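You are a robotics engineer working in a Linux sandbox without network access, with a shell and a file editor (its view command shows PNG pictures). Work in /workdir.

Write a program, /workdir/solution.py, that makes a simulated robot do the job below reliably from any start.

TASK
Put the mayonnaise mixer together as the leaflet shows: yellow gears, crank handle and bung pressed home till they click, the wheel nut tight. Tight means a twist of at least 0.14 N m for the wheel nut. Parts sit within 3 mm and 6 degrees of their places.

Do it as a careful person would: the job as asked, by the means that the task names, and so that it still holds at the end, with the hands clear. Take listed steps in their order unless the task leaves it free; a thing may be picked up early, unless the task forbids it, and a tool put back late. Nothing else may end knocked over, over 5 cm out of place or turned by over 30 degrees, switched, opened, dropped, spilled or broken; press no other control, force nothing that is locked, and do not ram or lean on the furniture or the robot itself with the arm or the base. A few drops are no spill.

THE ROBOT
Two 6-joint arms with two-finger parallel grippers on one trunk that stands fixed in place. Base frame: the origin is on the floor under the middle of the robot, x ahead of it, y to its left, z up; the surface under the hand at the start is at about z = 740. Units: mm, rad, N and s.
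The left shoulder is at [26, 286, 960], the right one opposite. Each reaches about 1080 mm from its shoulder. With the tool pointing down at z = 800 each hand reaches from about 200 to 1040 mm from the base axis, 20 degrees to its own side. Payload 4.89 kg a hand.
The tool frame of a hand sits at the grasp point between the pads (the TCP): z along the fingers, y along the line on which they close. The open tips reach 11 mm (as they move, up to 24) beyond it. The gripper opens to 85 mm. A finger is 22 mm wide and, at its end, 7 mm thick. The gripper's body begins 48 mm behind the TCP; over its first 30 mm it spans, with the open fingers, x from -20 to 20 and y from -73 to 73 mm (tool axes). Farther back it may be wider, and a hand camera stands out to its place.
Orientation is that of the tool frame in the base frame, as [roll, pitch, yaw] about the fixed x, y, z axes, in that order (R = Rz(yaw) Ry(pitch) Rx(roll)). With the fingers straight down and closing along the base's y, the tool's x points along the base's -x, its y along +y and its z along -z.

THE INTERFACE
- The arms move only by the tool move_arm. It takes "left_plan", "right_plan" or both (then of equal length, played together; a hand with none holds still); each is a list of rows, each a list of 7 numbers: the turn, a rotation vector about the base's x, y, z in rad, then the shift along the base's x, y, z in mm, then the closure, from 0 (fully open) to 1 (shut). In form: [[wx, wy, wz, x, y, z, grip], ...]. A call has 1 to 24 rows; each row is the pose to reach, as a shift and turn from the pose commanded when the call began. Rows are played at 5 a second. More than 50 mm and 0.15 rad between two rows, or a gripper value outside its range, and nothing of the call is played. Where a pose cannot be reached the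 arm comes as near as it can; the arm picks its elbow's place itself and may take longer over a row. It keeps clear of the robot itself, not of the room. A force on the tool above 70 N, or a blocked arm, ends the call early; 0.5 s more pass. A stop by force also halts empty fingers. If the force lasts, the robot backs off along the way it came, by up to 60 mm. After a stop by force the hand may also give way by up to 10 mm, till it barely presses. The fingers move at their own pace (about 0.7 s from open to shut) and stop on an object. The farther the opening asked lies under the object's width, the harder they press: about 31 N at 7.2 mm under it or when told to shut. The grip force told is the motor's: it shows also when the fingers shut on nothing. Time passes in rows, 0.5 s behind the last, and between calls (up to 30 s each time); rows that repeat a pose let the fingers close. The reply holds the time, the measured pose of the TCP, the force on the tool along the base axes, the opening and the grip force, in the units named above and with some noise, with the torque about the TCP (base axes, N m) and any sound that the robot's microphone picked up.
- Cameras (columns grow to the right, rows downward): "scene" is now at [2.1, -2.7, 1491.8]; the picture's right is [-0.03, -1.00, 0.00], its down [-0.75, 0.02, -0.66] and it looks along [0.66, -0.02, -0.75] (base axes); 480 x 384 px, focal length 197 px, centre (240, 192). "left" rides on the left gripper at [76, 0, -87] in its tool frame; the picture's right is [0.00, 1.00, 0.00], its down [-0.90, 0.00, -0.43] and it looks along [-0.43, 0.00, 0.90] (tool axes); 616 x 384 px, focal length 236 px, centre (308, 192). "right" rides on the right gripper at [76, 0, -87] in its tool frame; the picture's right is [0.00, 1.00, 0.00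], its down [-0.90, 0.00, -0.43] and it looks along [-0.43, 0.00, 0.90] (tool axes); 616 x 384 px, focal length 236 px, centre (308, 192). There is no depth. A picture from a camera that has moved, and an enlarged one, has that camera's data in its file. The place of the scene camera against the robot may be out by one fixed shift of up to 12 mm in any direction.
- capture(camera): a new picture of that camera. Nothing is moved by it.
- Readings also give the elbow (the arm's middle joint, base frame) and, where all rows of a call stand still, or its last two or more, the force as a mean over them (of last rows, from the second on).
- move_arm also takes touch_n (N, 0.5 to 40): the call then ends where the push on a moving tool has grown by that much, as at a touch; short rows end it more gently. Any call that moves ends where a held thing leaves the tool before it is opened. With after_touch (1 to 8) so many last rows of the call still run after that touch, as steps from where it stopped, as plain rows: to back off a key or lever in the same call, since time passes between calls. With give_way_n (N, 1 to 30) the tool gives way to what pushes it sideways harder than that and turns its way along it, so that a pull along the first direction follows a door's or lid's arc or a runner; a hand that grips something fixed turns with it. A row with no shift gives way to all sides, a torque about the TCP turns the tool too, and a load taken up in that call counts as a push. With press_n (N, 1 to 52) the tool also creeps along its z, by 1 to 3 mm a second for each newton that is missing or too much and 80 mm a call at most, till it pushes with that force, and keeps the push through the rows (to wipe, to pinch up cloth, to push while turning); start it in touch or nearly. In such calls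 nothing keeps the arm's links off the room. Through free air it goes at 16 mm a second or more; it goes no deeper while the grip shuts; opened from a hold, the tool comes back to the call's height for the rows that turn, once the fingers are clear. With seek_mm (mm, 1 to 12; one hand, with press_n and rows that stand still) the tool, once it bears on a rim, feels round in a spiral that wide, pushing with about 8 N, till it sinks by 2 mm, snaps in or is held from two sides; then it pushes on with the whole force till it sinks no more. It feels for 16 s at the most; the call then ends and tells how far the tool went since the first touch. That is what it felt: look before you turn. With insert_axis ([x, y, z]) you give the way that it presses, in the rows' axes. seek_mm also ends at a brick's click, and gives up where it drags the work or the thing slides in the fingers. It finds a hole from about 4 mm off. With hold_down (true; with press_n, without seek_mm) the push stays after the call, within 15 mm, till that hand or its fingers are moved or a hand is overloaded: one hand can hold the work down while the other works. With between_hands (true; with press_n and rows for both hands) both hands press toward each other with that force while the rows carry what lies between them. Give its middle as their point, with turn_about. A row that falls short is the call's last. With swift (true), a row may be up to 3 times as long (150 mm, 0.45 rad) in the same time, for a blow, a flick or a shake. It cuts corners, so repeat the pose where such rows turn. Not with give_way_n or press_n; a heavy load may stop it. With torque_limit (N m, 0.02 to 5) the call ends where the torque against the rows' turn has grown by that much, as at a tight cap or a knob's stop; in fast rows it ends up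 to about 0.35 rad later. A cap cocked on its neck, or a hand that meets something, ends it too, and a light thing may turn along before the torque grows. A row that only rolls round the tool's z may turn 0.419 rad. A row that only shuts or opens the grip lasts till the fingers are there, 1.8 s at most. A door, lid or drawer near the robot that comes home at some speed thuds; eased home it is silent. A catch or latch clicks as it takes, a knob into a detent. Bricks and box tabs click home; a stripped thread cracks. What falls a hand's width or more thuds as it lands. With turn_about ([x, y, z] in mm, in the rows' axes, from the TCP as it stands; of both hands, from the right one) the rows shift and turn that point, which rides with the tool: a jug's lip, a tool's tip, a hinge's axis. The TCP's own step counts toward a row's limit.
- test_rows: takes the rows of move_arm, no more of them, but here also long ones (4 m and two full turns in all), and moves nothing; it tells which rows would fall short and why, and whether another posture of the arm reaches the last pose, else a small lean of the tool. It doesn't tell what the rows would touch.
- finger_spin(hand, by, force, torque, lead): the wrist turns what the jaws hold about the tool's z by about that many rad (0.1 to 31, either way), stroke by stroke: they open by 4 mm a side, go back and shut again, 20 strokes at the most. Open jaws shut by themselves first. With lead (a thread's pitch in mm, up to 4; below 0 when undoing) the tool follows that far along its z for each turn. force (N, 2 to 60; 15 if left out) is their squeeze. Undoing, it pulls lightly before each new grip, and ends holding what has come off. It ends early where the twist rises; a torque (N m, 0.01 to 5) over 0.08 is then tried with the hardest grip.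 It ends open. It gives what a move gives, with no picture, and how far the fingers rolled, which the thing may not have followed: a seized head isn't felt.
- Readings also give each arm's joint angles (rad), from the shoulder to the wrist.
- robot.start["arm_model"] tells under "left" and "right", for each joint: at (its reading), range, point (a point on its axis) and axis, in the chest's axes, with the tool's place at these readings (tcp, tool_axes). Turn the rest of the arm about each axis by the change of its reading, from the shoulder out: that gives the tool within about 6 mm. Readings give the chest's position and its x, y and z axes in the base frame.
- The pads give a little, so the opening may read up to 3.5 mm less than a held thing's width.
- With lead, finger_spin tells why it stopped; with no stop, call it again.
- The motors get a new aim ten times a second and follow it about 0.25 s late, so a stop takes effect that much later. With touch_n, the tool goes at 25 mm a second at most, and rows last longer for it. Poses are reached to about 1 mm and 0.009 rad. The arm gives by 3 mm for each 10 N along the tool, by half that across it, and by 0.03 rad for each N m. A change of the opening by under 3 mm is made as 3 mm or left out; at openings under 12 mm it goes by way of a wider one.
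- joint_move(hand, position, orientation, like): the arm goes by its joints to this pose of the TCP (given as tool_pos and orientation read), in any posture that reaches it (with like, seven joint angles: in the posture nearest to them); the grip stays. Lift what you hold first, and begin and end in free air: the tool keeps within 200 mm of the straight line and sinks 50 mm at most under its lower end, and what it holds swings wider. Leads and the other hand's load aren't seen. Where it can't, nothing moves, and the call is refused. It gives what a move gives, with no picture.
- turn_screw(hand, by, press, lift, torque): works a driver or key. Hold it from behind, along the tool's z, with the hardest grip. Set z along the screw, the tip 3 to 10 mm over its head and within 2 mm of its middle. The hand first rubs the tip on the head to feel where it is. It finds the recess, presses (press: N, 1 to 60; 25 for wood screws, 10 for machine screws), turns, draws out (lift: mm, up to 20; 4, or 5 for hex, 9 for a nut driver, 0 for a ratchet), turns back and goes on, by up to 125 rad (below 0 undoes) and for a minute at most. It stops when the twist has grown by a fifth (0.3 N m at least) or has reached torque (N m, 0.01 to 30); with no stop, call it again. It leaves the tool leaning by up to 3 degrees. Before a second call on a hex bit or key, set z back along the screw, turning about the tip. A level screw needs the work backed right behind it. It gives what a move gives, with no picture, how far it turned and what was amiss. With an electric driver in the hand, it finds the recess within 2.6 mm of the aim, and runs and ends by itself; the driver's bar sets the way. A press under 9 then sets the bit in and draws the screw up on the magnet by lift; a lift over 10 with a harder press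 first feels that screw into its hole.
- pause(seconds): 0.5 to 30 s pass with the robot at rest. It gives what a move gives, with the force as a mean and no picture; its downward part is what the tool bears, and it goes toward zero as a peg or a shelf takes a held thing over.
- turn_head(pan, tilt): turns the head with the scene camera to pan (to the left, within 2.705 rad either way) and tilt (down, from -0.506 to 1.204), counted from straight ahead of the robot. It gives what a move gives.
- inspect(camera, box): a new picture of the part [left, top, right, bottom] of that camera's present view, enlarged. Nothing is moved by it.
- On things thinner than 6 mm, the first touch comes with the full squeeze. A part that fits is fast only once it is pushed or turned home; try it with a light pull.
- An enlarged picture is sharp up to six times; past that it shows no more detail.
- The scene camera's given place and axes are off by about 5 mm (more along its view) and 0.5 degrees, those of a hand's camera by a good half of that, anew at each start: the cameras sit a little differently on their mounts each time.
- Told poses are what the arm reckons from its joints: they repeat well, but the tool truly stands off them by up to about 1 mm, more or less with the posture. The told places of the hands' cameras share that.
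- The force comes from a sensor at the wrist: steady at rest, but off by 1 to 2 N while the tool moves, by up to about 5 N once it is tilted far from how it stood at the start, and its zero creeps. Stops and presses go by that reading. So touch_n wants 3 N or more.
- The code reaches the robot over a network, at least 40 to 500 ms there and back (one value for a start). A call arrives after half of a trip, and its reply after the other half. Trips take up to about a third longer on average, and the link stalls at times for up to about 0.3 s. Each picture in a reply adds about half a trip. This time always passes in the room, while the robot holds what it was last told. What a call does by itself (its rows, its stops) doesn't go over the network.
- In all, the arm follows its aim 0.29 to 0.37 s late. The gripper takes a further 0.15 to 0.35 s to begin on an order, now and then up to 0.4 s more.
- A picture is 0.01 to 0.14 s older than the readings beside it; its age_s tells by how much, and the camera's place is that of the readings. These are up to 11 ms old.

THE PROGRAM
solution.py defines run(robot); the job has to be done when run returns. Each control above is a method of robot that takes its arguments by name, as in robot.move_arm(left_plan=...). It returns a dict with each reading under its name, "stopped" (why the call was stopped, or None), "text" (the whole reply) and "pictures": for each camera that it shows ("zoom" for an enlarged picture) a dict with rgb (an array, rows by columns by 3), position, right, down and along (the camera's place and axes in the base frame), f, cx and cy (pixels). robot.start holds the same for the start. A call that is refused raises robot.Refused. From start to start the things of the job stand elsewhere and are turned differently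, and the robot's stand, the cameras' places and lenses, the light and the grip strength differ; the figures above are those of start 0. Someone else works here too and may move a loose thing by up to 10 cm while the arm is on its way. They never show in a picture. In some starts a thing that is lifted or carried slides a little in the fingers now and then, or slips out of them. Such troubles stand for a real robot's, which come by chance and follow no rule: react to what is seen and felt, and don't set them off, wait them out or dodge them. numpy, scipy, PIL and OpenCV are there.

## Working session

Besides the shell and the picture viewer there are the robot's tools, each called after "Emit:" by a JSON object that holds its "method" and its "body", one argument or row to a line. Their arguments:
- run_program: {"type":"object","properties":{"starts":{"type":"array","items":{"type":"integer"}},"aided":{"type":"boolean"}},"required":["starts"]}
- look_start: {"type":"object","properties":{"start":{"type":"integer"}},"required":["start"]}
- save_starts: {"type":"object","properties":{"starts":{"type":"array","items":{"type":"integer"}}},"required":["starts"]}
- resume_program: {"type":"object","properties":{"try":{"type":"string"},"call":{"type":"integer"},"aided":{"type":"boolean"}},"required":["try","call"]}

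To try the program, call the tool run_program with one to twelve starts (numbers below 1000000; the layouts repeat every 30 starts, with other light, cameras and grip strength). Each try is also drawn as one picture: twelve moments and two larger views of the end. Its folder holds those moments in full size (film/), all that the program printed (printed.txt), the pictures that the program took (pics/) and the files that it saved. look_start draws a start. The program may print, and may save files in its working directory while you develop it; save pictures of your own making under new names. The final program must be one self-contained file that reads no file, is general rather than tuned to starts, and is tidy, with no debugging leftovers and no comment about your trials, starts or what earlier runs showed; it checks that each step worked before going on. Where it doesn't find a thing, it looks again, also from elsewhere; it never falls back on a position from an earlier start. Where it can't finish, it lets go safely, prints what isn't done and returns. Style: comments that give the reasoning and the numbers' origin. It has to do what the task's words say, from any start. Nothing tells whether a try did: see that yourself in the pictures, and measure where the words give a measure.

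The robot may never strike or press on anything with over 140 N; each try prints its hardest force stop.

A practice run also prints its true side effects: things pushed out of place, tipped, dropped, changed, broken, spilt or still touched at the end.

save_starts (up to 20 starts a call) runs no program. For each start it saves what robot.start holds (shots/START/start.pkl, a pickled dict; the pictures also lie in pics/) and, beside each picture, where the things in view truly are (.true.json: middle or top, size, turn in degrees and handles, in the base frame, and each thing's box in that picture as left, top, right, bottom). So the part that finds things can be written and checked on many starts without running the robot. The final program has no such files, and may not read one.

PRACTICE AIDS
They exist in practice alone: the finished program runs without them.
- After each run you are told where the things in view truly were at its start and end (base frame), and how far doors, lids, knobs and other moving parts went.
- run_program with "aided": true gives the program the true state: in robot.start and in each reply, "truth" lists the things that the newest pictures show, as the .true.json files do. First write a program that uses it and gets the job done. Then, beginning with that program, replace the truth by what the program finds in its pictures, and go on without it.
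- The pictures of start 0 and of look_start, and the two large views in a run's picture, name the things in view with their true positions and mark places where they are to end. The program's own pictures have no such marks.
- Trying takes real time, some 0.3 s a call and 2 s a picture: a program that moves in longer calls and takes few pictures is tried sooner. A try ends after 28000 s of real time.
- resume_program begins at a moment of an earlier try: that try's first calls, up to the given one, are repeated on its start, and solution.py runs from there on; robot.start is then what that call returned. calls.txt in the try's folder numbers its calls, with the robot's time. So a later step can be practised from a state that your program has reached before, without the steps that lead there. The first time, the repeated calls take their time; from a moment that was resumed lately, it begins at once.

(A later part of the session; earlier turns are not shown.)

View /workdir/runs/001_start0/pics/001_zoom.png

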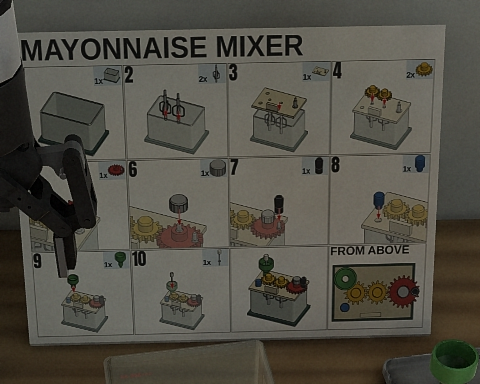

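View /workdir/runs/001_start0/film.png

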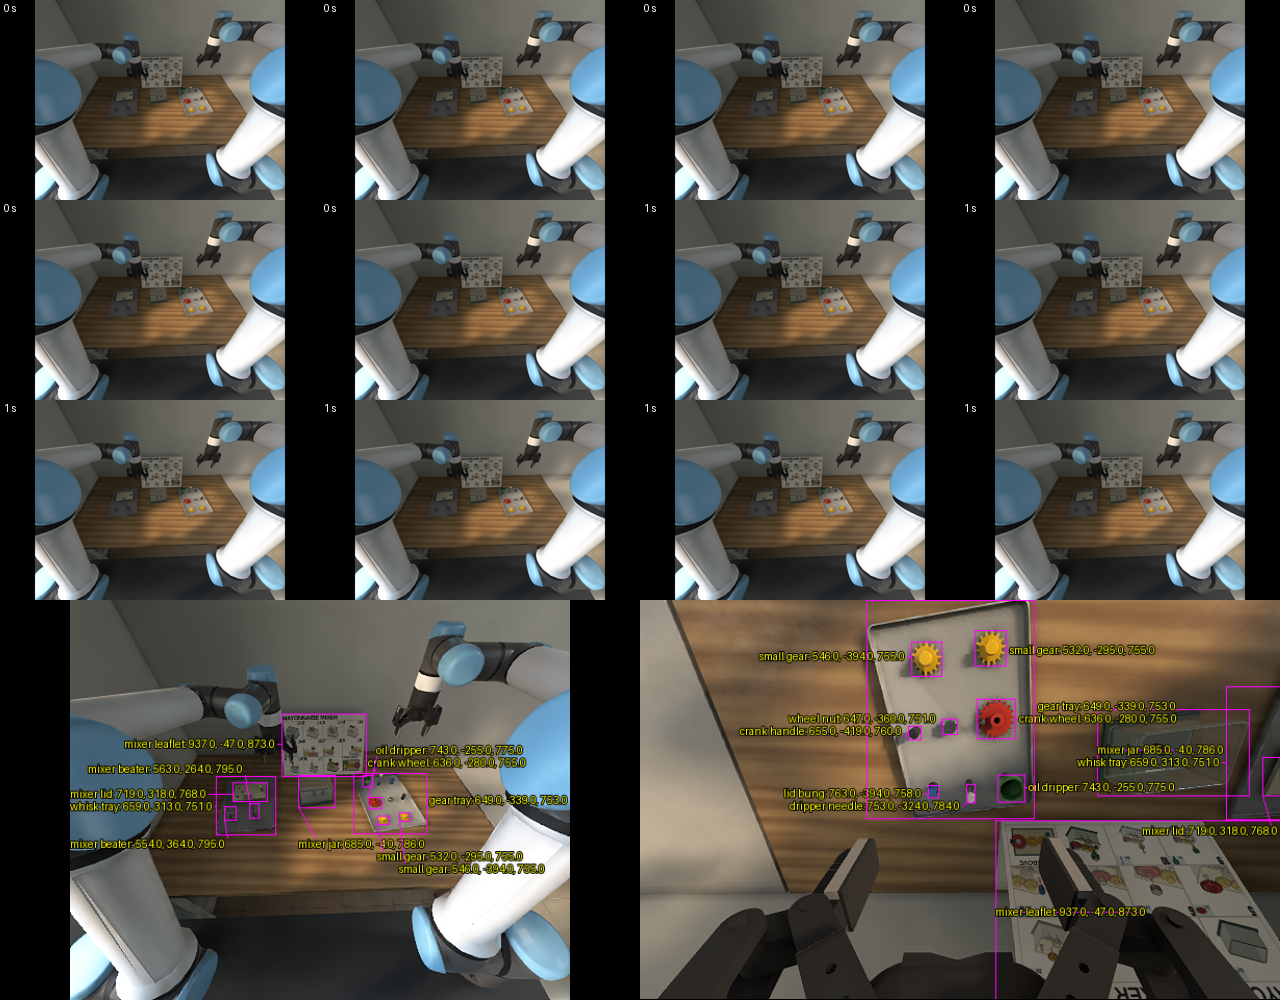

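```bash
cd /workdir; mkdir -p dev tmp; cat > dev/starts.py <<'E'
import pickle,json,glob,numpy as np
from PIL import Image
rows=[]
for s in range(15):
    d=pickle.load(open(f'shots/{s}/start.pkl','rb'))
    th={}
    for c in('scene','left','right'):
        for t in json.load(open(f'shots/{s}/pics/000_{c}.true.json'))['things']:
            th[(t['name'],tuple(t['centre']))]=t
    print('start',s,d['left_tool_pos'],d['right_tool_pos'],d['left_orientation'],d['right_orientation'],d['chest position'],d['head pan, tilt'], [round(d['pictures'][c]['f']) for c in('scene','left','right')])
    for k,t in sorted(th.items()):
        print('   ',t['name'],t['centre'],t['size'],t['yaw'],t['foot_top_z'])
    ims=[d['pictures'][c]['rgb'] for c in('scene','left','right')]
    rows.append(np.hstack(ims))
for i in range(0,15,4):
    Image.fromarray(np.vstack(rows[i:i+4])).save(f'tmp/starts{i}.png')
E
python3 dev/starts.py
```

```text
start 0 [637.6, 133.0, 1010.8] [658.3, -342.9, 1095.0] [-3.142, 0.0, 3.141] [-3.14, -0.002, -3.14] [-0.1, -0.1, 960.1] [-0.031, 0.853] [197, 236, 236]
    crank handle [655.0, -419.0, 760.0] [18.0, 18.0, 33.0] -82.0 [744.0, 777.0]
    crank wheel [636.0, -280.0, 755.0] [64.0, 64.0, 22.0] -82.0 [744.0, 766.0]
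    dripper needle [753.0, -324.0, 784.0] [14.0, 14.0, 76.0] -82.0 [746.0, 822.0]
    gear tray [649.0, -339.0, 753.0] [240.0, 330.0, 26.0] -82.0 [740.0, 766.0]
    lid bung [763.0, -394.0, 758.0] [18.0, 18.0, 28.0] -82.0 [744.0, 772.0]
    mixer beater [554.0, 364.0, 795.0] [38.0, 38.0, 103.0] -85.0 [744.0, 847.0]
    mixer beater [563.0, 264.0, 795.0] [38.0, 38.0, 103.0] -85.0 [744.0, 847.0]
    mixer jar [685.0, -4.0, 786.0] [160.0, 110.0, 93.0] 97.0 [740.0, 833.0]
    mixer leaflet [937.0, -47.0, 873.0] [420.0, 193.0, 265.0] -90.0 [740.0, 1005.0]
    mixer lid [719.0, 318.0, 768.0] [152.0, 102.0, 48.0] -85.0 [744.0, 791.0]
    oil dripper [743.0, -255.0, 775.0] [44.0, 44.0, 62.0] -82.0 [744.0, 806.0]
    small gear [532.0, -295.0, 755.0] [46.0, 46.0, 22.0] -82.0 [744.0, 766.0]
    small gear [546.0, -394.0, 755.0] [46.0, 46.0, 22.0] -82.0 [744.0, 766.0]
    wheel nut [647.0, -360.0, 751.0] [23.0, 23.0, 15.0] -82.0 [744.0, 759.0]
    whisk tray [659.0, 313.0, 751.0] [240.0, 330.0, 22.0] -85.0 [740.0, 762.0]
start 1 [532.1, 177.0, 1034.7] [551.2, -380.7, 1022.0] [3.142, 0.0, 3.141] [-3.14, 0.0, -3.14] [-0.1, 0.0, 959.9] [-0.037, 0.796] [225, 236, 236]
    crank handle [700.0, -422.0, 760.0] [18.0, 18.0, 33.0] -86.0 [744.0, 777.0]
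    crank wheel [690.0, -283.0, 755.0] [64.0, 64.0, 22.0] -86.0 [744.0, 766.0]
    dripper needle [804.0, -335.0, 784.0] [14.0, 14.0, 76.0] -86.0 [746.0, 822.0]
    gear tray [699.0, -342.0, 753.0] [240.0, 330.0, 26.0] -86.0 [740.0, 766.0]
    lid bung [809.0, -405.0, 758.0] [18.0, 18.0, 28.0] -86.0 [744.0, 772.0]
    mixer beater [642.0, 288.0, 795.0] [38.0, 38.0, 103.0] -99.0 [744.0, 847.0]
    mixer beater [658.0, 387.0, 795.0] [38.0, 38.0, 103.0] -99.0 [744.0, 847.0]
    mixer jar [722.0, -90.0, 786.0] [160.0, 110.0, 93.0] 30.0 [740.0, 833.0]
    mixer lid [806.0, 303.0, 768.0] [152.0, 102.0, 48.0] -99.0 [744.0, 791.0]
    oil dripper [799.0, -265.0, 775.0] [44.0, 44.0, 62.0] -86.0 [744.0, 806.0]
    small gear [585.0, -290.0, 755.0] [46.0, 46.0, 22.0] -86.0 [744.0, 766.0]
    small gear [592.0, -390.0, 755.0] [46.0, 46.0, 22.0] -86.0 [744.0, 766.0]
    wheel nut [695.0, -362.0, 751.0] [23.0, 23.0, 15.0] -86.0 [744.0, 759.0]
    whisk tray [747.0, 312.0, 751.0] [240.0, 330.0, 22.0] -99.0 [740.0, 762.0]
start 2 [649.9, 207.8, 1037.8] [658.2, -309.0, 1061.0] [3.141, 0.0, -3.14] [3.141, 0.0, -3.14] [0.1, -0.0, 960.1] [0.061, 0.833] [193, 236, 236]
    crank handle [637.0, -363.0, 760.0] [18.0, 18.0, 33.0] -90.0 [744.0, 777.0]
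    crank wheel [636.0, -223.0, 755.0] [64.0, 64.0, 22.0] -90.0 [744.0, 766.0]
    dripper needle [746.0, -283.0, 784.0] [14.0, 14.0, 76.0] -90.0 [746.0, 822.0]
    gear tray [641.0, -283.0, 753.0] [240.0, 330.0, 26.0] -90.0 [740.0, 766.0]
    lid bung [747.0, -353.0, 758.0] [18.0, 18.0, 28.0] -90.0 [744.0, 772.0]
    mixer beater [552.0, 278.0, 795.0] [38.0, 38.0, 103.0] -91.0 [744.0, 847.0]
    mixer beater [554.0, 378.0, 795.0] [38.0, 38.0, 103.0] -91.0 [744.0, 847.0]
    mixer jar [721.0, -14.0, 786.0] [160.0, 110.0, 93.0] -26.0 [740.0, 833.0]
    mixer leaflet [948.0, -8.0, 873.0] [420.0, 193.0, 265.0] -89.0 [740.0, 1005.0]
    mixer lid [713.0, 314.0, 768.0] [152.0, 102.0, 48.0] -91.0 [744.0, 791.0]
    oil dripper [746.0, -213.0, 775.0] [44.0, 44.0, 62.0] -90.0 [744.0, 806.0]
    small gear [531.0, -324.0, 755.0] [46.0, 46.0, 22.0] -90.0 [744.0, 766.0]
    small gear [531.0, -224.0, 755.0] [46.0, 46.0, 22.0] -90.0 [744.0, 766.0]
    wheel nut [636.0, -303.0, 751.0] [23.0, 23.0, 15.0] -90.0 [744.0, 759.0]
    whisk tray [653.0, 316.0, 751.0] [240.0, 330.0, 22.0] -91.0 [740.0, 762.0]
start 3 [580.0, 140.1, 1015.7] [680.6, -307.2, 1018.0] [-3.14, 0.0, 3.142] [3.142, 0.0, -3.14] [0.2, -0.1, 960.1] [-0.01, 0.834] [215, 236, 236]
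    crank handle [642.0, -413.0, 760.0] [18.0, 18.0, 33.0] -92.0 [744.0, 777.0]
    crank wheel [646.0, -273.0, 755.0] [64.0, 64.0, 22.0] -92.0 [744.0, 766.0]
    dripper needle [755.0, -337.0, 784.0] [14.0, 14.0, 76.0] -92.0 [746.0, 822.0]
    gear tray [650.0, -333.0, 753.0] [240.0, 330.0, 26.0] -92.0 [740.0, 766.0]
    lid bung [752.0, -407.0, 758.0] [18.0, 18.0, 28.0] -92.0 [744.0, 772.0]
    mixer beater [600.0, 286.0, 795.0] [38.0, 38.0, 103.0] -91.0 [744.0, 847.0]
    mixer beater [602.0, 386.0, 795.0] [38.0, 38.0, 103.0] -91.0 [744.0, 847.0]
    mixer jar [633.0, -14.0, 786.0] [160.0, 110.0, 93.0] 121.0 [740.0, 833.0]
    mixer leaflet [935.0, -38.0, 873.0] [420.0, 193.0, 265.0] -91.0 [740.0, 1005.0]
    mixer lid [761.0, 323.0, 768.0] [152.0, 102.0, 48.0] -91.0 [744.0, 791.0]
    oil dripper [757.0, -267.0, 775.0] [44.0, 44.0, 62.0] -92.0 [744.0, 806.0]
    small gear [538.0, -370.0, 755.0] [46.0, 46.0, 22.0] -92.0 [744.0, 766.0]
    small gear [542.0, -270.0, 755.0] [46.0, 46.0, 22.0] -92.0 [744.0, 766.0]
    wheel nut [644.0, -353.0, 751.0] [23.0, 23.0, 15.0] -92.0 [744.0, 759.0]
    whisk tray [701.0, 324.0, 751.0] [240.0, 330.0, 22.0] -91.0 [740.0, 762.0]
start 4 [659.4, 265.9, 1016.1] [655.0, -317.4, 1105.1] [3.142, 0.0, -3.141] [3.141, 0.0, -3.141] [-0.2, -0.0, 960.0] [-0.089, 0.855] [204, 236, 236]
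    crank handle [639.0, -435.0, 760.0] [18.0, 18.0, 33.0] -91.0 [744.0, 777.0]
    crank wheel [641.0, -295.0, 755.0] [64.0, 64.0, 22.0] -91.0 [744.0, 766.0]
    dripper needle [751.0, -356.0, 784.0] [14.0, 14.0, 76.0] -91.0 [746.0, 822.0]
    gear tray [646.0, -355.0, 753.0] [240.0, 330.0, 26.0] -91.0 [740.0, 766.0]
    lid bung [750.0, -426.0, 758.0] [18.0, 18.0, 28.0] -91.0 [744.0, 772.0]
    mixer beater [527.0, 311.0, 795.0] [38.0, 38.0, 103.0] -77.0 [744.0, 847.0]
    mixer beater [550.0, 213.0, 795.0] [38.0, 38.0, 103.0] -77.0 [744.0, 847.0]
    mixer jar [628.0, 29.0, 786.0] [160.0, 110.0, 93.0] 1.0 [740.0, 833.0]
    mixer lid [697.0, 289.0, 768.0] [152.0, 102.0, 48.0] -77.0 [744.0, 791.0]
    oil dripper [752.0, -286.0, 775.0] [44.0, 44.0, 62.0] -91.0 [744.0, 806.0]
    small gear [535.0, -393.0, 755.0] [46.0, 46.0, 22.0] -91.0 [744.0, 766.0]
    small gear [536.0, -293.0, 755.0] [46.0, 46.0, 22.0] -91.0 [744.0, 766.0]
    wheel nut [640.0, -375.0, 751.0] [23.0, 23.0, 15.0] -91.0 [744.0, 759.0]
    whisk tray [638.0, 275.0, 751.0] [240.0, 330.0, 22.0] -77.0 [740.0, 762.0]
start 5 [638.3, 193.3, 1084.5] [607.6, -367.4, 1005.5] [3.141, 0.002, -3.141] [3.141, 0.0, -3.141] [-0.0, 0.0, 959.9] [-0.152, 0.826] [217, 236, 236]
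    crank handle [702.0, -430.0, 760.0] [18.0, 18.0, 33.0] -93.0 [744.0, 777.0]
    crank wheel [710.0, -290.0, 755.0] [64.0, 64.0, 22.0] -93.0 [744.0, 766.0]
    dripper needle [816.0, -357.0, 784.0] [14.0, 14.0, 76.0] -93.0 [746.0, 822.0]
    gear tray [711.0, -351.0, 753.0] [240.0, 330.0, 26.0] -93.0 [740.0, 766.0]
    lid bung [812.0, -426.0, 758.0] [18.0, 18.0, 28.0] -93.0 [744.0, 772.0]
    mixer beater [615.0, 258.0, 795.0] [38.0, 38.0, 103.0] -90.0 [744.0, 847.0]
    mixer beater [615.0, 358.0, 795.0] [38.0, 38.0, 103.0] -90.0 [744.0, 847.0]
    mixer jar [719.0, 1.0, 786.0] [160.0, 110.0, 93.0] -117.0 [740.0, 833.0]
    mixer lid [775.0, 299.0, 768.0] [152.0, 102.0, 48.0] -90.0 [744.0, 791.0]
    oil dripper [820.0, -287.0, 775.0] [44.0, 44.0, 62.0] -93.0 [744.0, 806.0]
    small gear [599.0, -384.0, 755.0] [46.0, 46.0, 22.0] -93.0 [744.0, 766.0]
    small gear [605.0, -284.0, 755.0] [46.0, 46.0, 22.0] -93.0 [744.0, 766.0]
    wheel nut [705.0, -370.0, 751.0] [23.0, 23.0, 15.0] -93.0 [744.0, 759.0]
    whisk tray [715.0, 299.0, 751.0] [240.0, 330.0, 22.0] -90.0 [740.0, 762.0]
start 6 [646.9, 310.7, 1030.1] [585.4, -308.2, 1089.9] [3.142, 0.0, 3.141] [-3.142, 0.001, 3.142] [0.0, -0.1, 959.9] [0.152, 0.855] [249, 236, 236]
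    crank handle [650.0, -363.0, 760.0] [18.0, 18.0, 33.0] -90.0 [744.0, 777.0]
    crank wheel [649.0, -223.0, 755.0] [64.0, 64.0, 22.0] -90.0 [744.0, 766.0]
    dripper needle [760.0, -282.0, 784.0] [14.0, 14.0, 76.0] -90.0 [746.0, 822.0]
    gear tray [655.0, -283.0, 753.0] [240.0, 330.0, 26.0] -90.0 [740.0, 766.0]
    lid bung [760.0, -352.0, 758.0] [18.0, 18.0, 28.0] -90.0 [744.0, 772.0]
    mixer beater [552.0, 305.0, 795.0] [38.0, 38.0, 103.0] -92.0 [744.0, 847.0]
    mixer beater [555.0, 405.0, 795.0] [38.0, 38.0, 103.0] -92.0 [744.0, 847.0]
    mixer jar [689.0, 69.0, 786.0] [160.0, 110.0, 93.0] 56.0 [740.0, 833.0]
    mixer leaflet [941.0, 58.0, 873.0] [420.0, 193.0, 265.0] -91.0 [740.0, 1005.0]
    mixer lid [713.0, 340.0, 768.0] [152.0, 102.0, 48.0] -92.0 [744.0, 791.0]
    oil dripper [759.0, -212.0, 775.0] [44.0, 44.0, 62.0] -90.0 [744.0, 806.0]
    small gear [544.0, -224.0, 755.0] [46.0, 46.0, 22.0] -90.0 [744.0, 766.0]
    small gear [545.0, -324.0, 755.0] [46.0, 46.0, 22.0] -90.0 [744.0, 766.0]
    wheel nut [650.0, -303.0, 751.0] [23.0, 23.0, 15.0] -90.0 [744.0, 759.0]
    whisk tray [653.0, 342.0, 751.0] [240.0, 330.0, 22.0] -92.0 [740.0, 762.0]
start 7 [658.7, 248.0, 1056.0] [523.9, -199.6, 1001.0] [3.141, 0.0, 3.14] [3.141, 0.0, -3.141] [-0.1, 0.1, 960.1] [0.023, 0.887] [247, 236, 236]
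    crank handle [598.0, -362.0, 760.0] [18.0, 18.0, 33.0] -92.0 [744.0, 777.0]
    crank wheel [603.0, -222.0, 755.0] [64.0, 64.0, 22.0] -92.0 [744.0, 766.0]
    dripper needle [711.0, -286.0, 784.0] [14.0, 14.0, 76.0] -92.0 [746.0, 822.0]
    gear tray [606.0, -282.0, 753.0] [240.0, 330.0, 26.0] -92.0 [740.0, 766.0]
    mixer beater [486.0, 381.0, 795.0] [38.0, 38.0, 103.0] -80.0 [744.0, 847.0]
    mixer beater [502.0, 283.0, 795.0] [38.0, 38.0, 103.0] -80.0 [744.0, 847.0]
    mixer jar [567.0, 58.0, 786.0] [160.0, 110.0, 93.0] 155.0 [740.0, 833.0]
    mixer leaflet [893.0, -15.0, 873.0] [420.0, 193.0, 265.0] -89.0 [740.0, 1005.0]
    mixer lid [653.0, 349.0, 768.0] [152.0, 102.0, 48.0] -80.0 [744.0, 791.0]
    oil dripper [713.0, -216.0, 775.0] [44.0, 44.0, 62.0] -92.0 [744.0, 806.0]
    small gear [494.0, -318.0, 755.0] [46.0, 46.0, 22.0] -92.0 [744.0, 766.0]
    small gear [498.0, -218.0, 755.0] [46.0, 46.0, 22.0] -92.0 [744.0, 766.0]
    wheel nut [600.0, -302.0, 751.0] [23.0, 23.0, 15.0] -92.0 [744.0, 759.0]
    whisk tray [594.0, 339.0, 751.0] [240.0, 330.0, 22.0] -80.0 [740.0, 762.0]
start 8 [578.9, 269.8, 1059.1] [533.0, -174.1, 1050.5] [3.141, 0.0, 3.142] [3.141, 0.0, -3.142] [-0.0, 0.1, 960.0] [0.208, 0.88] [249, 236, 236]
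    crank handle [588.0, -262.0, 760.0] [18.0, 18.0, 33.0] -92.0 [744.0, 777.0]
    crank wheel [593.0, -122.0, 755.0] [64.0, 64.0, 22.0] -92.0 [744.0, 766.0]
    dripper needle [701.0, -186.0, 784.0] [14.0, 14.0, 76.0] -92.0 [746.0, 822.0]
    gear tray [596.0, -182.0, 753.0] [240.0, 330.0, 26.0] -92.0 [740.0, 766.0]
    lid bung [698.0, -256.0, 758.0] [18.0, 18.0, 28.0] -92.0 [744.0, 772.0]
    mixer beater [538.0, 396.0, 795.0] [38.0, 38.0, 103.0] -92.0 [744.0, 847.0]
    mixer beater [542.0, 496.0, 795.0] [38.0, 38.0, 103.0] -92.0 [744.0, 847.0]
    mixer jar [643.0, 109.0, 786.0] [160.0, 110.0, 93.0] -42.0 [740.0, 833.0]
    mixer leaflet [888.0, 52.0, 873.0] [420.0, 193.0, 265.0] -88.0 [740.0, 1005.0]
    mixer lid [700.0, 430.0, 768.0] [152.0, 102.0, 48.0] -92.0 [744.0, 791.0]
    oil dripper [703.0, -116.0, 775.0] [44.0, 44.0, 62.0] -92.0 [744.0, 806.0]
    small gear [484.0, -218.0, 755.0] [46.0, 46.0, 22.0] -92.0 [744.0, 766.0]
    small gear [488.0, -118.0, 755.0] [46.0, 46.0, 22.0] -92.0 [744.0, 766.0]
    wheel nut [590.0, -202.0, 751.0] [23.0, 23.0, 15.0] -92.0 [744.0, 759.0]
    whisk tray [640.0, 432.0, 751.0] [240.0, 330.0, 22.0] -92.0 [740.0, 762.0]
start 9 [588.8, 214.5, 1015.9] [647.3, -357.6, 1006.4] [3.142, 0.0, -3.14] [-3.138, 0.002, -3.14] [-0.1, -0.1, 960.0] [0.129, 0.862] [200, 236, 236]
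    crank handle [615.0, -371.0, 760.0] [18.0, 18.0, 33.0] -93.0 [744.0, 777.0]
    crank wheel [623.0, -232.0, 755.0] [64.0, 64.0, 22.0] -93.0 [744.0, 766.0]
    dripper needle [729.0, -298.0, 784.0] [14.0, 14.0, 76.0] -93.0 [746.0, 822.0]
    gear tray [624.0, -292.0, 753.0] [240.0, 330.0, 26.0] -93.0 [740.0, 766.0]
    lid bung [725.0, -368.0, 758.0] [18.0, 18.0, 28.0] -93.0 [744.0, 772.0]
    mixer beater [559.0, 477.0, 795.0] [38.0, 38.0, 103.0] -85.0 [744.0, 847.0]
    mixer beater [567.0, 378.0, 795.0] [38.0, 38.0, 103.0] -85.0 [744.0, 847.0]
    mixer jar [585.0, 46.0, 786.0] [160.0, 110.0, 93.0] 72.0 [740.0, 833.0]
    mixer leaflet [877.0, 64.0, 873.0] [420.0, 193.0, 265.0] -89.0 [740.0, 1005.0]
    mixer lid [723.0, 430.0, 768.0] [152.0, 102.0, 48.0] -85.0 [744.0, 791.0]
    oil dripper [733.0, -228.0, 775.0] [44.0, 44.0, 62.0] -93.0 [744.0, 806.0]
    small gear [512.0, -325.0, 755.0] [46.0, 46.0, 22.0] -93.0 [744.0, 766.0]
    small gear [518.0, -225.0, 755.0] [46.0, 46.0, 22.0] -93.0 [744.0, 766.0]
    wheel nut [618.0, -311.0, 751.0] [23.0, 23.0, 15.0] -93.0 [744.0, 759.0]
    whisk tray [664.0, 426.0, 751.0] [240.0, 330.0, 22.0] -85.0 [740.0, 762.0]
start 10 [573.7, 190.6, 1006.1] [525.2, -196.5, 1009.2] [-3.141, 0.0, 3.141] [3.141, 0.0, -3.141] [0.1, 0.0, 960.0] [0.131, 0.873] [218, 236, 236]
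    crank handle [607.0, -324.0, 760.0] [18.0, 18.0, 33.0] -90.0 [744.0, 777.0]
    crank wheel [605.0, -184.0, 755.0] [64.0, 64.0, 22.0] -90.0 [744.0, 766.0]
    dripper needle [716.0, -243.0, 784.0] [14.0, 14.0, 76.0] -90.0 [746.0, 822.0]
    gear tray [611.0, -244.0, 753.0] [240.0, 330.0, 26.0] -90.0 [740.0, 766.0]
    lid bung [717.0, -313.0, 758.0] [18.0, 18.0, 28.0] -90.0 [744.0, 772.0]
    mixer beater [488.0, 434.0, 795.0] [38.0, 38.0, 103.0] -84.0 [744.0, 847.0]
    mixer beater [498.0, 334.0, 795.0] [38.0, 38.0, 103.0] -84.0 [744.0, 847.0]
    mixer jar [615.0, -2.0, 786.0] [160.0, 110.0, 93.0] -118.0 [740.0, 833.0]
    mixer leaflet [899.0, 74.0, 873.0] [420.0, 193.0, 265.0] -89.0 [740.0, 1005.0]
    mixer lid [653.0, 390.0, 768.0] [152.0, 102.0, 48.0] -84.0 [744.0, 791.0]
    oil dripper [715.0, -173.0, 775.0] [44.0, 44.0, 62.0] -89.0 [744.0, 806.0]
    small gear [500.0, -185.0, 755.0] [46.0, 46.0, 22.0] -90.0 [744.0, 766.0]
    small gear [501.0, -285.0, 755.0] [46.0, 46.0, 22.0] -90.0 [744.0, 766.0]
    wheel nut [606.0, -264.0, 751.0] [23.0, 23.0, 15.0] -90.0 [744.0, 759.0]
    whisk tray [593.0, 384.0, 751.0] [240.0, 330.0, 22.0] -84.0 [740.0, 762.0]
start 11 [535.4, 166.1, 1060.9] [635.3, -283.2, 1097.0] [3.141, 0.0, -3.141] [-3.141, 0.0, -3.141] [-0.1, 0.0, 960.1] [0.04, 0.824] [212, 236, 236]
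    crank handle [716.0, -469.0, 760.0] [18.0, 18.0, 33.0] -92.0 [744.0, 777.0]
    crank wheel [721.0, -329.0, 755.0] [64.0, 64.0, 22.0] -92.0 [744.0, 766.0]
    dripper needle [829.0, -393.0, 784.0] [14.0, 14.0, 76.0] -92.0 [746.0, 822.0]
    gear tray [724.0, -389.0, 753.0] [240.0, 330.0, 26.0] -92.0 [740.0, 766.0]
    lid bung [827.0, -463.0, 758.0] [18.0, 18.0, 28.0] -92.0 [744.0, 772.0]
    mixer beater [588.0, 299.0, 795.0] [38.0, 38.0, 103.0] -94.0 [744.0, 847.0]
    mixer beater [594.0, 399.0, 795.0] [38.0, 38.0, 103.0] -94.0 [744.0, 847.0]
    mixer jar [695.0, 38.0, 786.0] [160.0, 110.0, 93.0] -157.0 [740.0, 833.0]
    mixer lid [750.0, 329.0, 768.0] [152.0, 102.0, 48.0] -94.0 [744.0, 791.0]
    oil dripper [831.0, -323.0, 775.0] [44.0, 44.0, 62.0] -92.0 [744.0, 806.0]
    small gear [613.0, -426.0, 755.0] [46.0, 46.0, 22.0] -92.0 [744.0, 766.0]
    small gear [616.0, -326.0, 755.0] [46.0, 46.0, 22.0] -92.0 [744.0, 766.0]
    wheel nut [718.0, -409.0, 751.0] [23.0, 23.0, 15.0] -92.0 [744.0, 759.0]
    whisk tray [690.0, 333.0, 751.0] [240.0, 330.0, 22.0] -94.0 [740.0, 762.0]
start 12 [519.4, 210.8, 1086.4] [530.6, -310.4, 1073.2] [3.141, 0.0, -3.141] [3.14, 0.0, 3.138] [-0.0, -0.0, 959.8] [0.024, 0.885] [218, 236, 236]
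    crank handle [684.0, -371.0, 760.0] [18.0, 18.0, 33.0] -92.0 [744.0, 777.0]
    crank wheel [689.0, -231.0, 755.0] [64.0, 64.0, 22.0] -92.0 [744.0, 766.0]
    dripper needle [797.0, -294.0, 784.0] [14.0, 14.0, 76.0] -92.0 [746.0, 822.0]
    gear tray [692.0, -291.0, 753.0] [240.0, 330.0, 26.0] -92.0 [740.0, 766.0]
    lid bung [794.0, -364.0, 758.0] [18.0, 18.0, 28.0] -92.0 [744.0, 772.0]
    mixer beater [558.0, 249.0, 795.0] [38.0, 38.0, 103.0] -92.0 [744.0, 847.0]
    mixer beater [562.0, 349.0, 795.0] [38.0, 38.0, 103.0] -92.0 [744.0, 847.0]
    mixer jar [694.0, 20.0, 786.0] [160.0, 110.0, 93.0] -172.0 [740.0, 833.0]
    mixer lid [719.0, 282.0, 768.0] [152.0, 102.0, 48.0] -92.0 [744.0, 791.0]
    oil dripper [799.0, -224.0, 775.0] [44.0, 44.0, 62.0] -92.0 [744.0, 806.0]
    small gear [580.0, -327.0, 755.0] [46.0, 46.0, 22.0] -92.0 [744.0, 766.0]
    small gear [584.0, -227.0, 755.0] [46.0, 46.0, 22.0] -92.0 [744.0, 766.0]
    wheel nut [686.0, -311.0, 751.0] [23.0, 23.0, 15.0] -92.0 [744.0, 759.0]
    whisk tray [659.0, 285.0, 751.0] [240.0, 330.0, 22.0] -92.0 [740.0, 762.0]
start 13 [679.6, 215.7, 1004.5] [561.1, -379.4, 1038.1] [-3.142, 0.0, 3.141] [-3.14, -0.002, -3.138] [0.0, -0.2, 960.1] [0.005, 0.649] [246, 236, 236]
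    crank handle [700.0, -444.0, 760.0] [18.0, 18.0, 33.0] -93.0 [744.0, 777.0]
    crank wheel [707.0, -304.0, 755.0] [64.0, 64.0, 22.0] -93.0 [744.0, 766.0]
    dripper needle [814.0, -370.0, 784.0] [14.0, 14.0, 76.0] -93.0 [746.0, 822.0]
    gear tray [709.0, -364.0, 753.0] [240.0, 330.0, 26.0] -93.0 [740.0, 766.0]
    lid bung [810.0, -440.0, 758.0] [18.0, 18.0, 28.0] -93.0 [744.0, 772.0]
    mixer beater [591.0, 270.0, 795.0] [38.0, 38.0, 103.0] -101.0 [744.0, 847.0]
    mixer beater [610.0, 368.0, 795.0] [38.0, 38.0, 103.0] -101.0 [744.0, 847.0]
    mixer jar [753.0, -32.0, 786.0] [160.0, 110.0, 93.0] 35.0 [740.0, 833.0]
    mixer leaflet [994.0, -41.0, 873.0] [420.0, 193.0, 265.0] -90.0 [740.0, 1005.0]
    mixer lid [756.0, 279.0, 768.0] [152.0, 102.0, 48.0] -101.0 [744.0, 791.0]
    oil dripper [818.0, -300.0, 775.0] [44.0, 44.0, 62.0] -93.0 [744.0, 806.0]
    small gear [597.0, -398.0, 755.0] [46.0, 46.0, 22.0] -93.0 [744.0, 766.0]
    small gear [602.0, -298.0, 755.0] [46.0, 46.0, 22.0] -93.0 [744.0, 766.0]
    wheel nut [703.0, -384.0, 751.0] [23.0, 23.0, 15.0] -93.0 [744.0, 759.0]
    whisk tray [697.0, 290.0, 751.0] [240.0, 330.0, 22.0] -101.0 [740.0, 762.0]
start 14 [524.7, 197.6, 997.4] [490.9, -270.3, 1102.6] [-3.141, -0.001, -3.139] [3.141, 0.0, -3.141] [-0.1, -0.1, 960.0] [0.049, 0.721] [200, 236, 236]
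    crank handle [608.0, -344.0, 760.0] [18.0, 18.0, 33.0] -83.0 [744.0, 777.0]
    crank wheel [591.0, -205.0, 755.0] [64.0, 64.0, 22.0] -83.0 [744.0, 766.0]
    dripper needle [708.0, -251.0, 784.0] [14.0, 14.0, 76.0] -83.0 [746.0, 822.0]
    gear tray [603.0, -264.0, 753.0] [240.0, 330.0, 26.0] -83.0 [740.0, 766.0]
    lid bung [716.0, -320.0, 758.0] [18.0, 18.0, 28.0] -83.0 [744.0, 772.0]
    mixer beater [524.0, 361.0, 795.0] [38.0, 38.0, 103.0] -104.0 [744.0, 847.0]
    mixer beater [549.0, 458.0, 795.0] [38.0, 38.0, 103.0] -104.0 [744.0, 847.0]
    mixer jar [637.0, 47.0, 786.0] [160.0, 110.0, 93.0] 24.0 [740.0, 833.0]
    mixer leaflet [888.0, -7.0, 873.0] [420.0, 193.0, 265.0] -90.0 [740.0, 1005.0]
    mixer lid [688.0, 360.0, 768.0] [152.0, 102.0, 48.0] -104.0 [744.0, 791.0]
    oil dripper [699.0, -181.0, 775.0] [44.0, 44.0, 62.0] -83.0 [744.0, 806.0]
    small gear [487.0, -218.0, 755.0] [46.0, 46.0, 22.0] -83.0 [744.0, 766.0]
    small gear [499.0, -317.0, 755.0] [46.0, 46.0, 22.0] -83.0 [744.0, 766.0]
    wheel nut [601.0, -284.0, 751.0] [23.0, 23.0, 15.0] -83.0 [744.0, 759.0]
    whisk tray [630.0, 375.0, 751.0] [240.0, 330.0, 22.0] -104.0 [740.0, 762.0]
```

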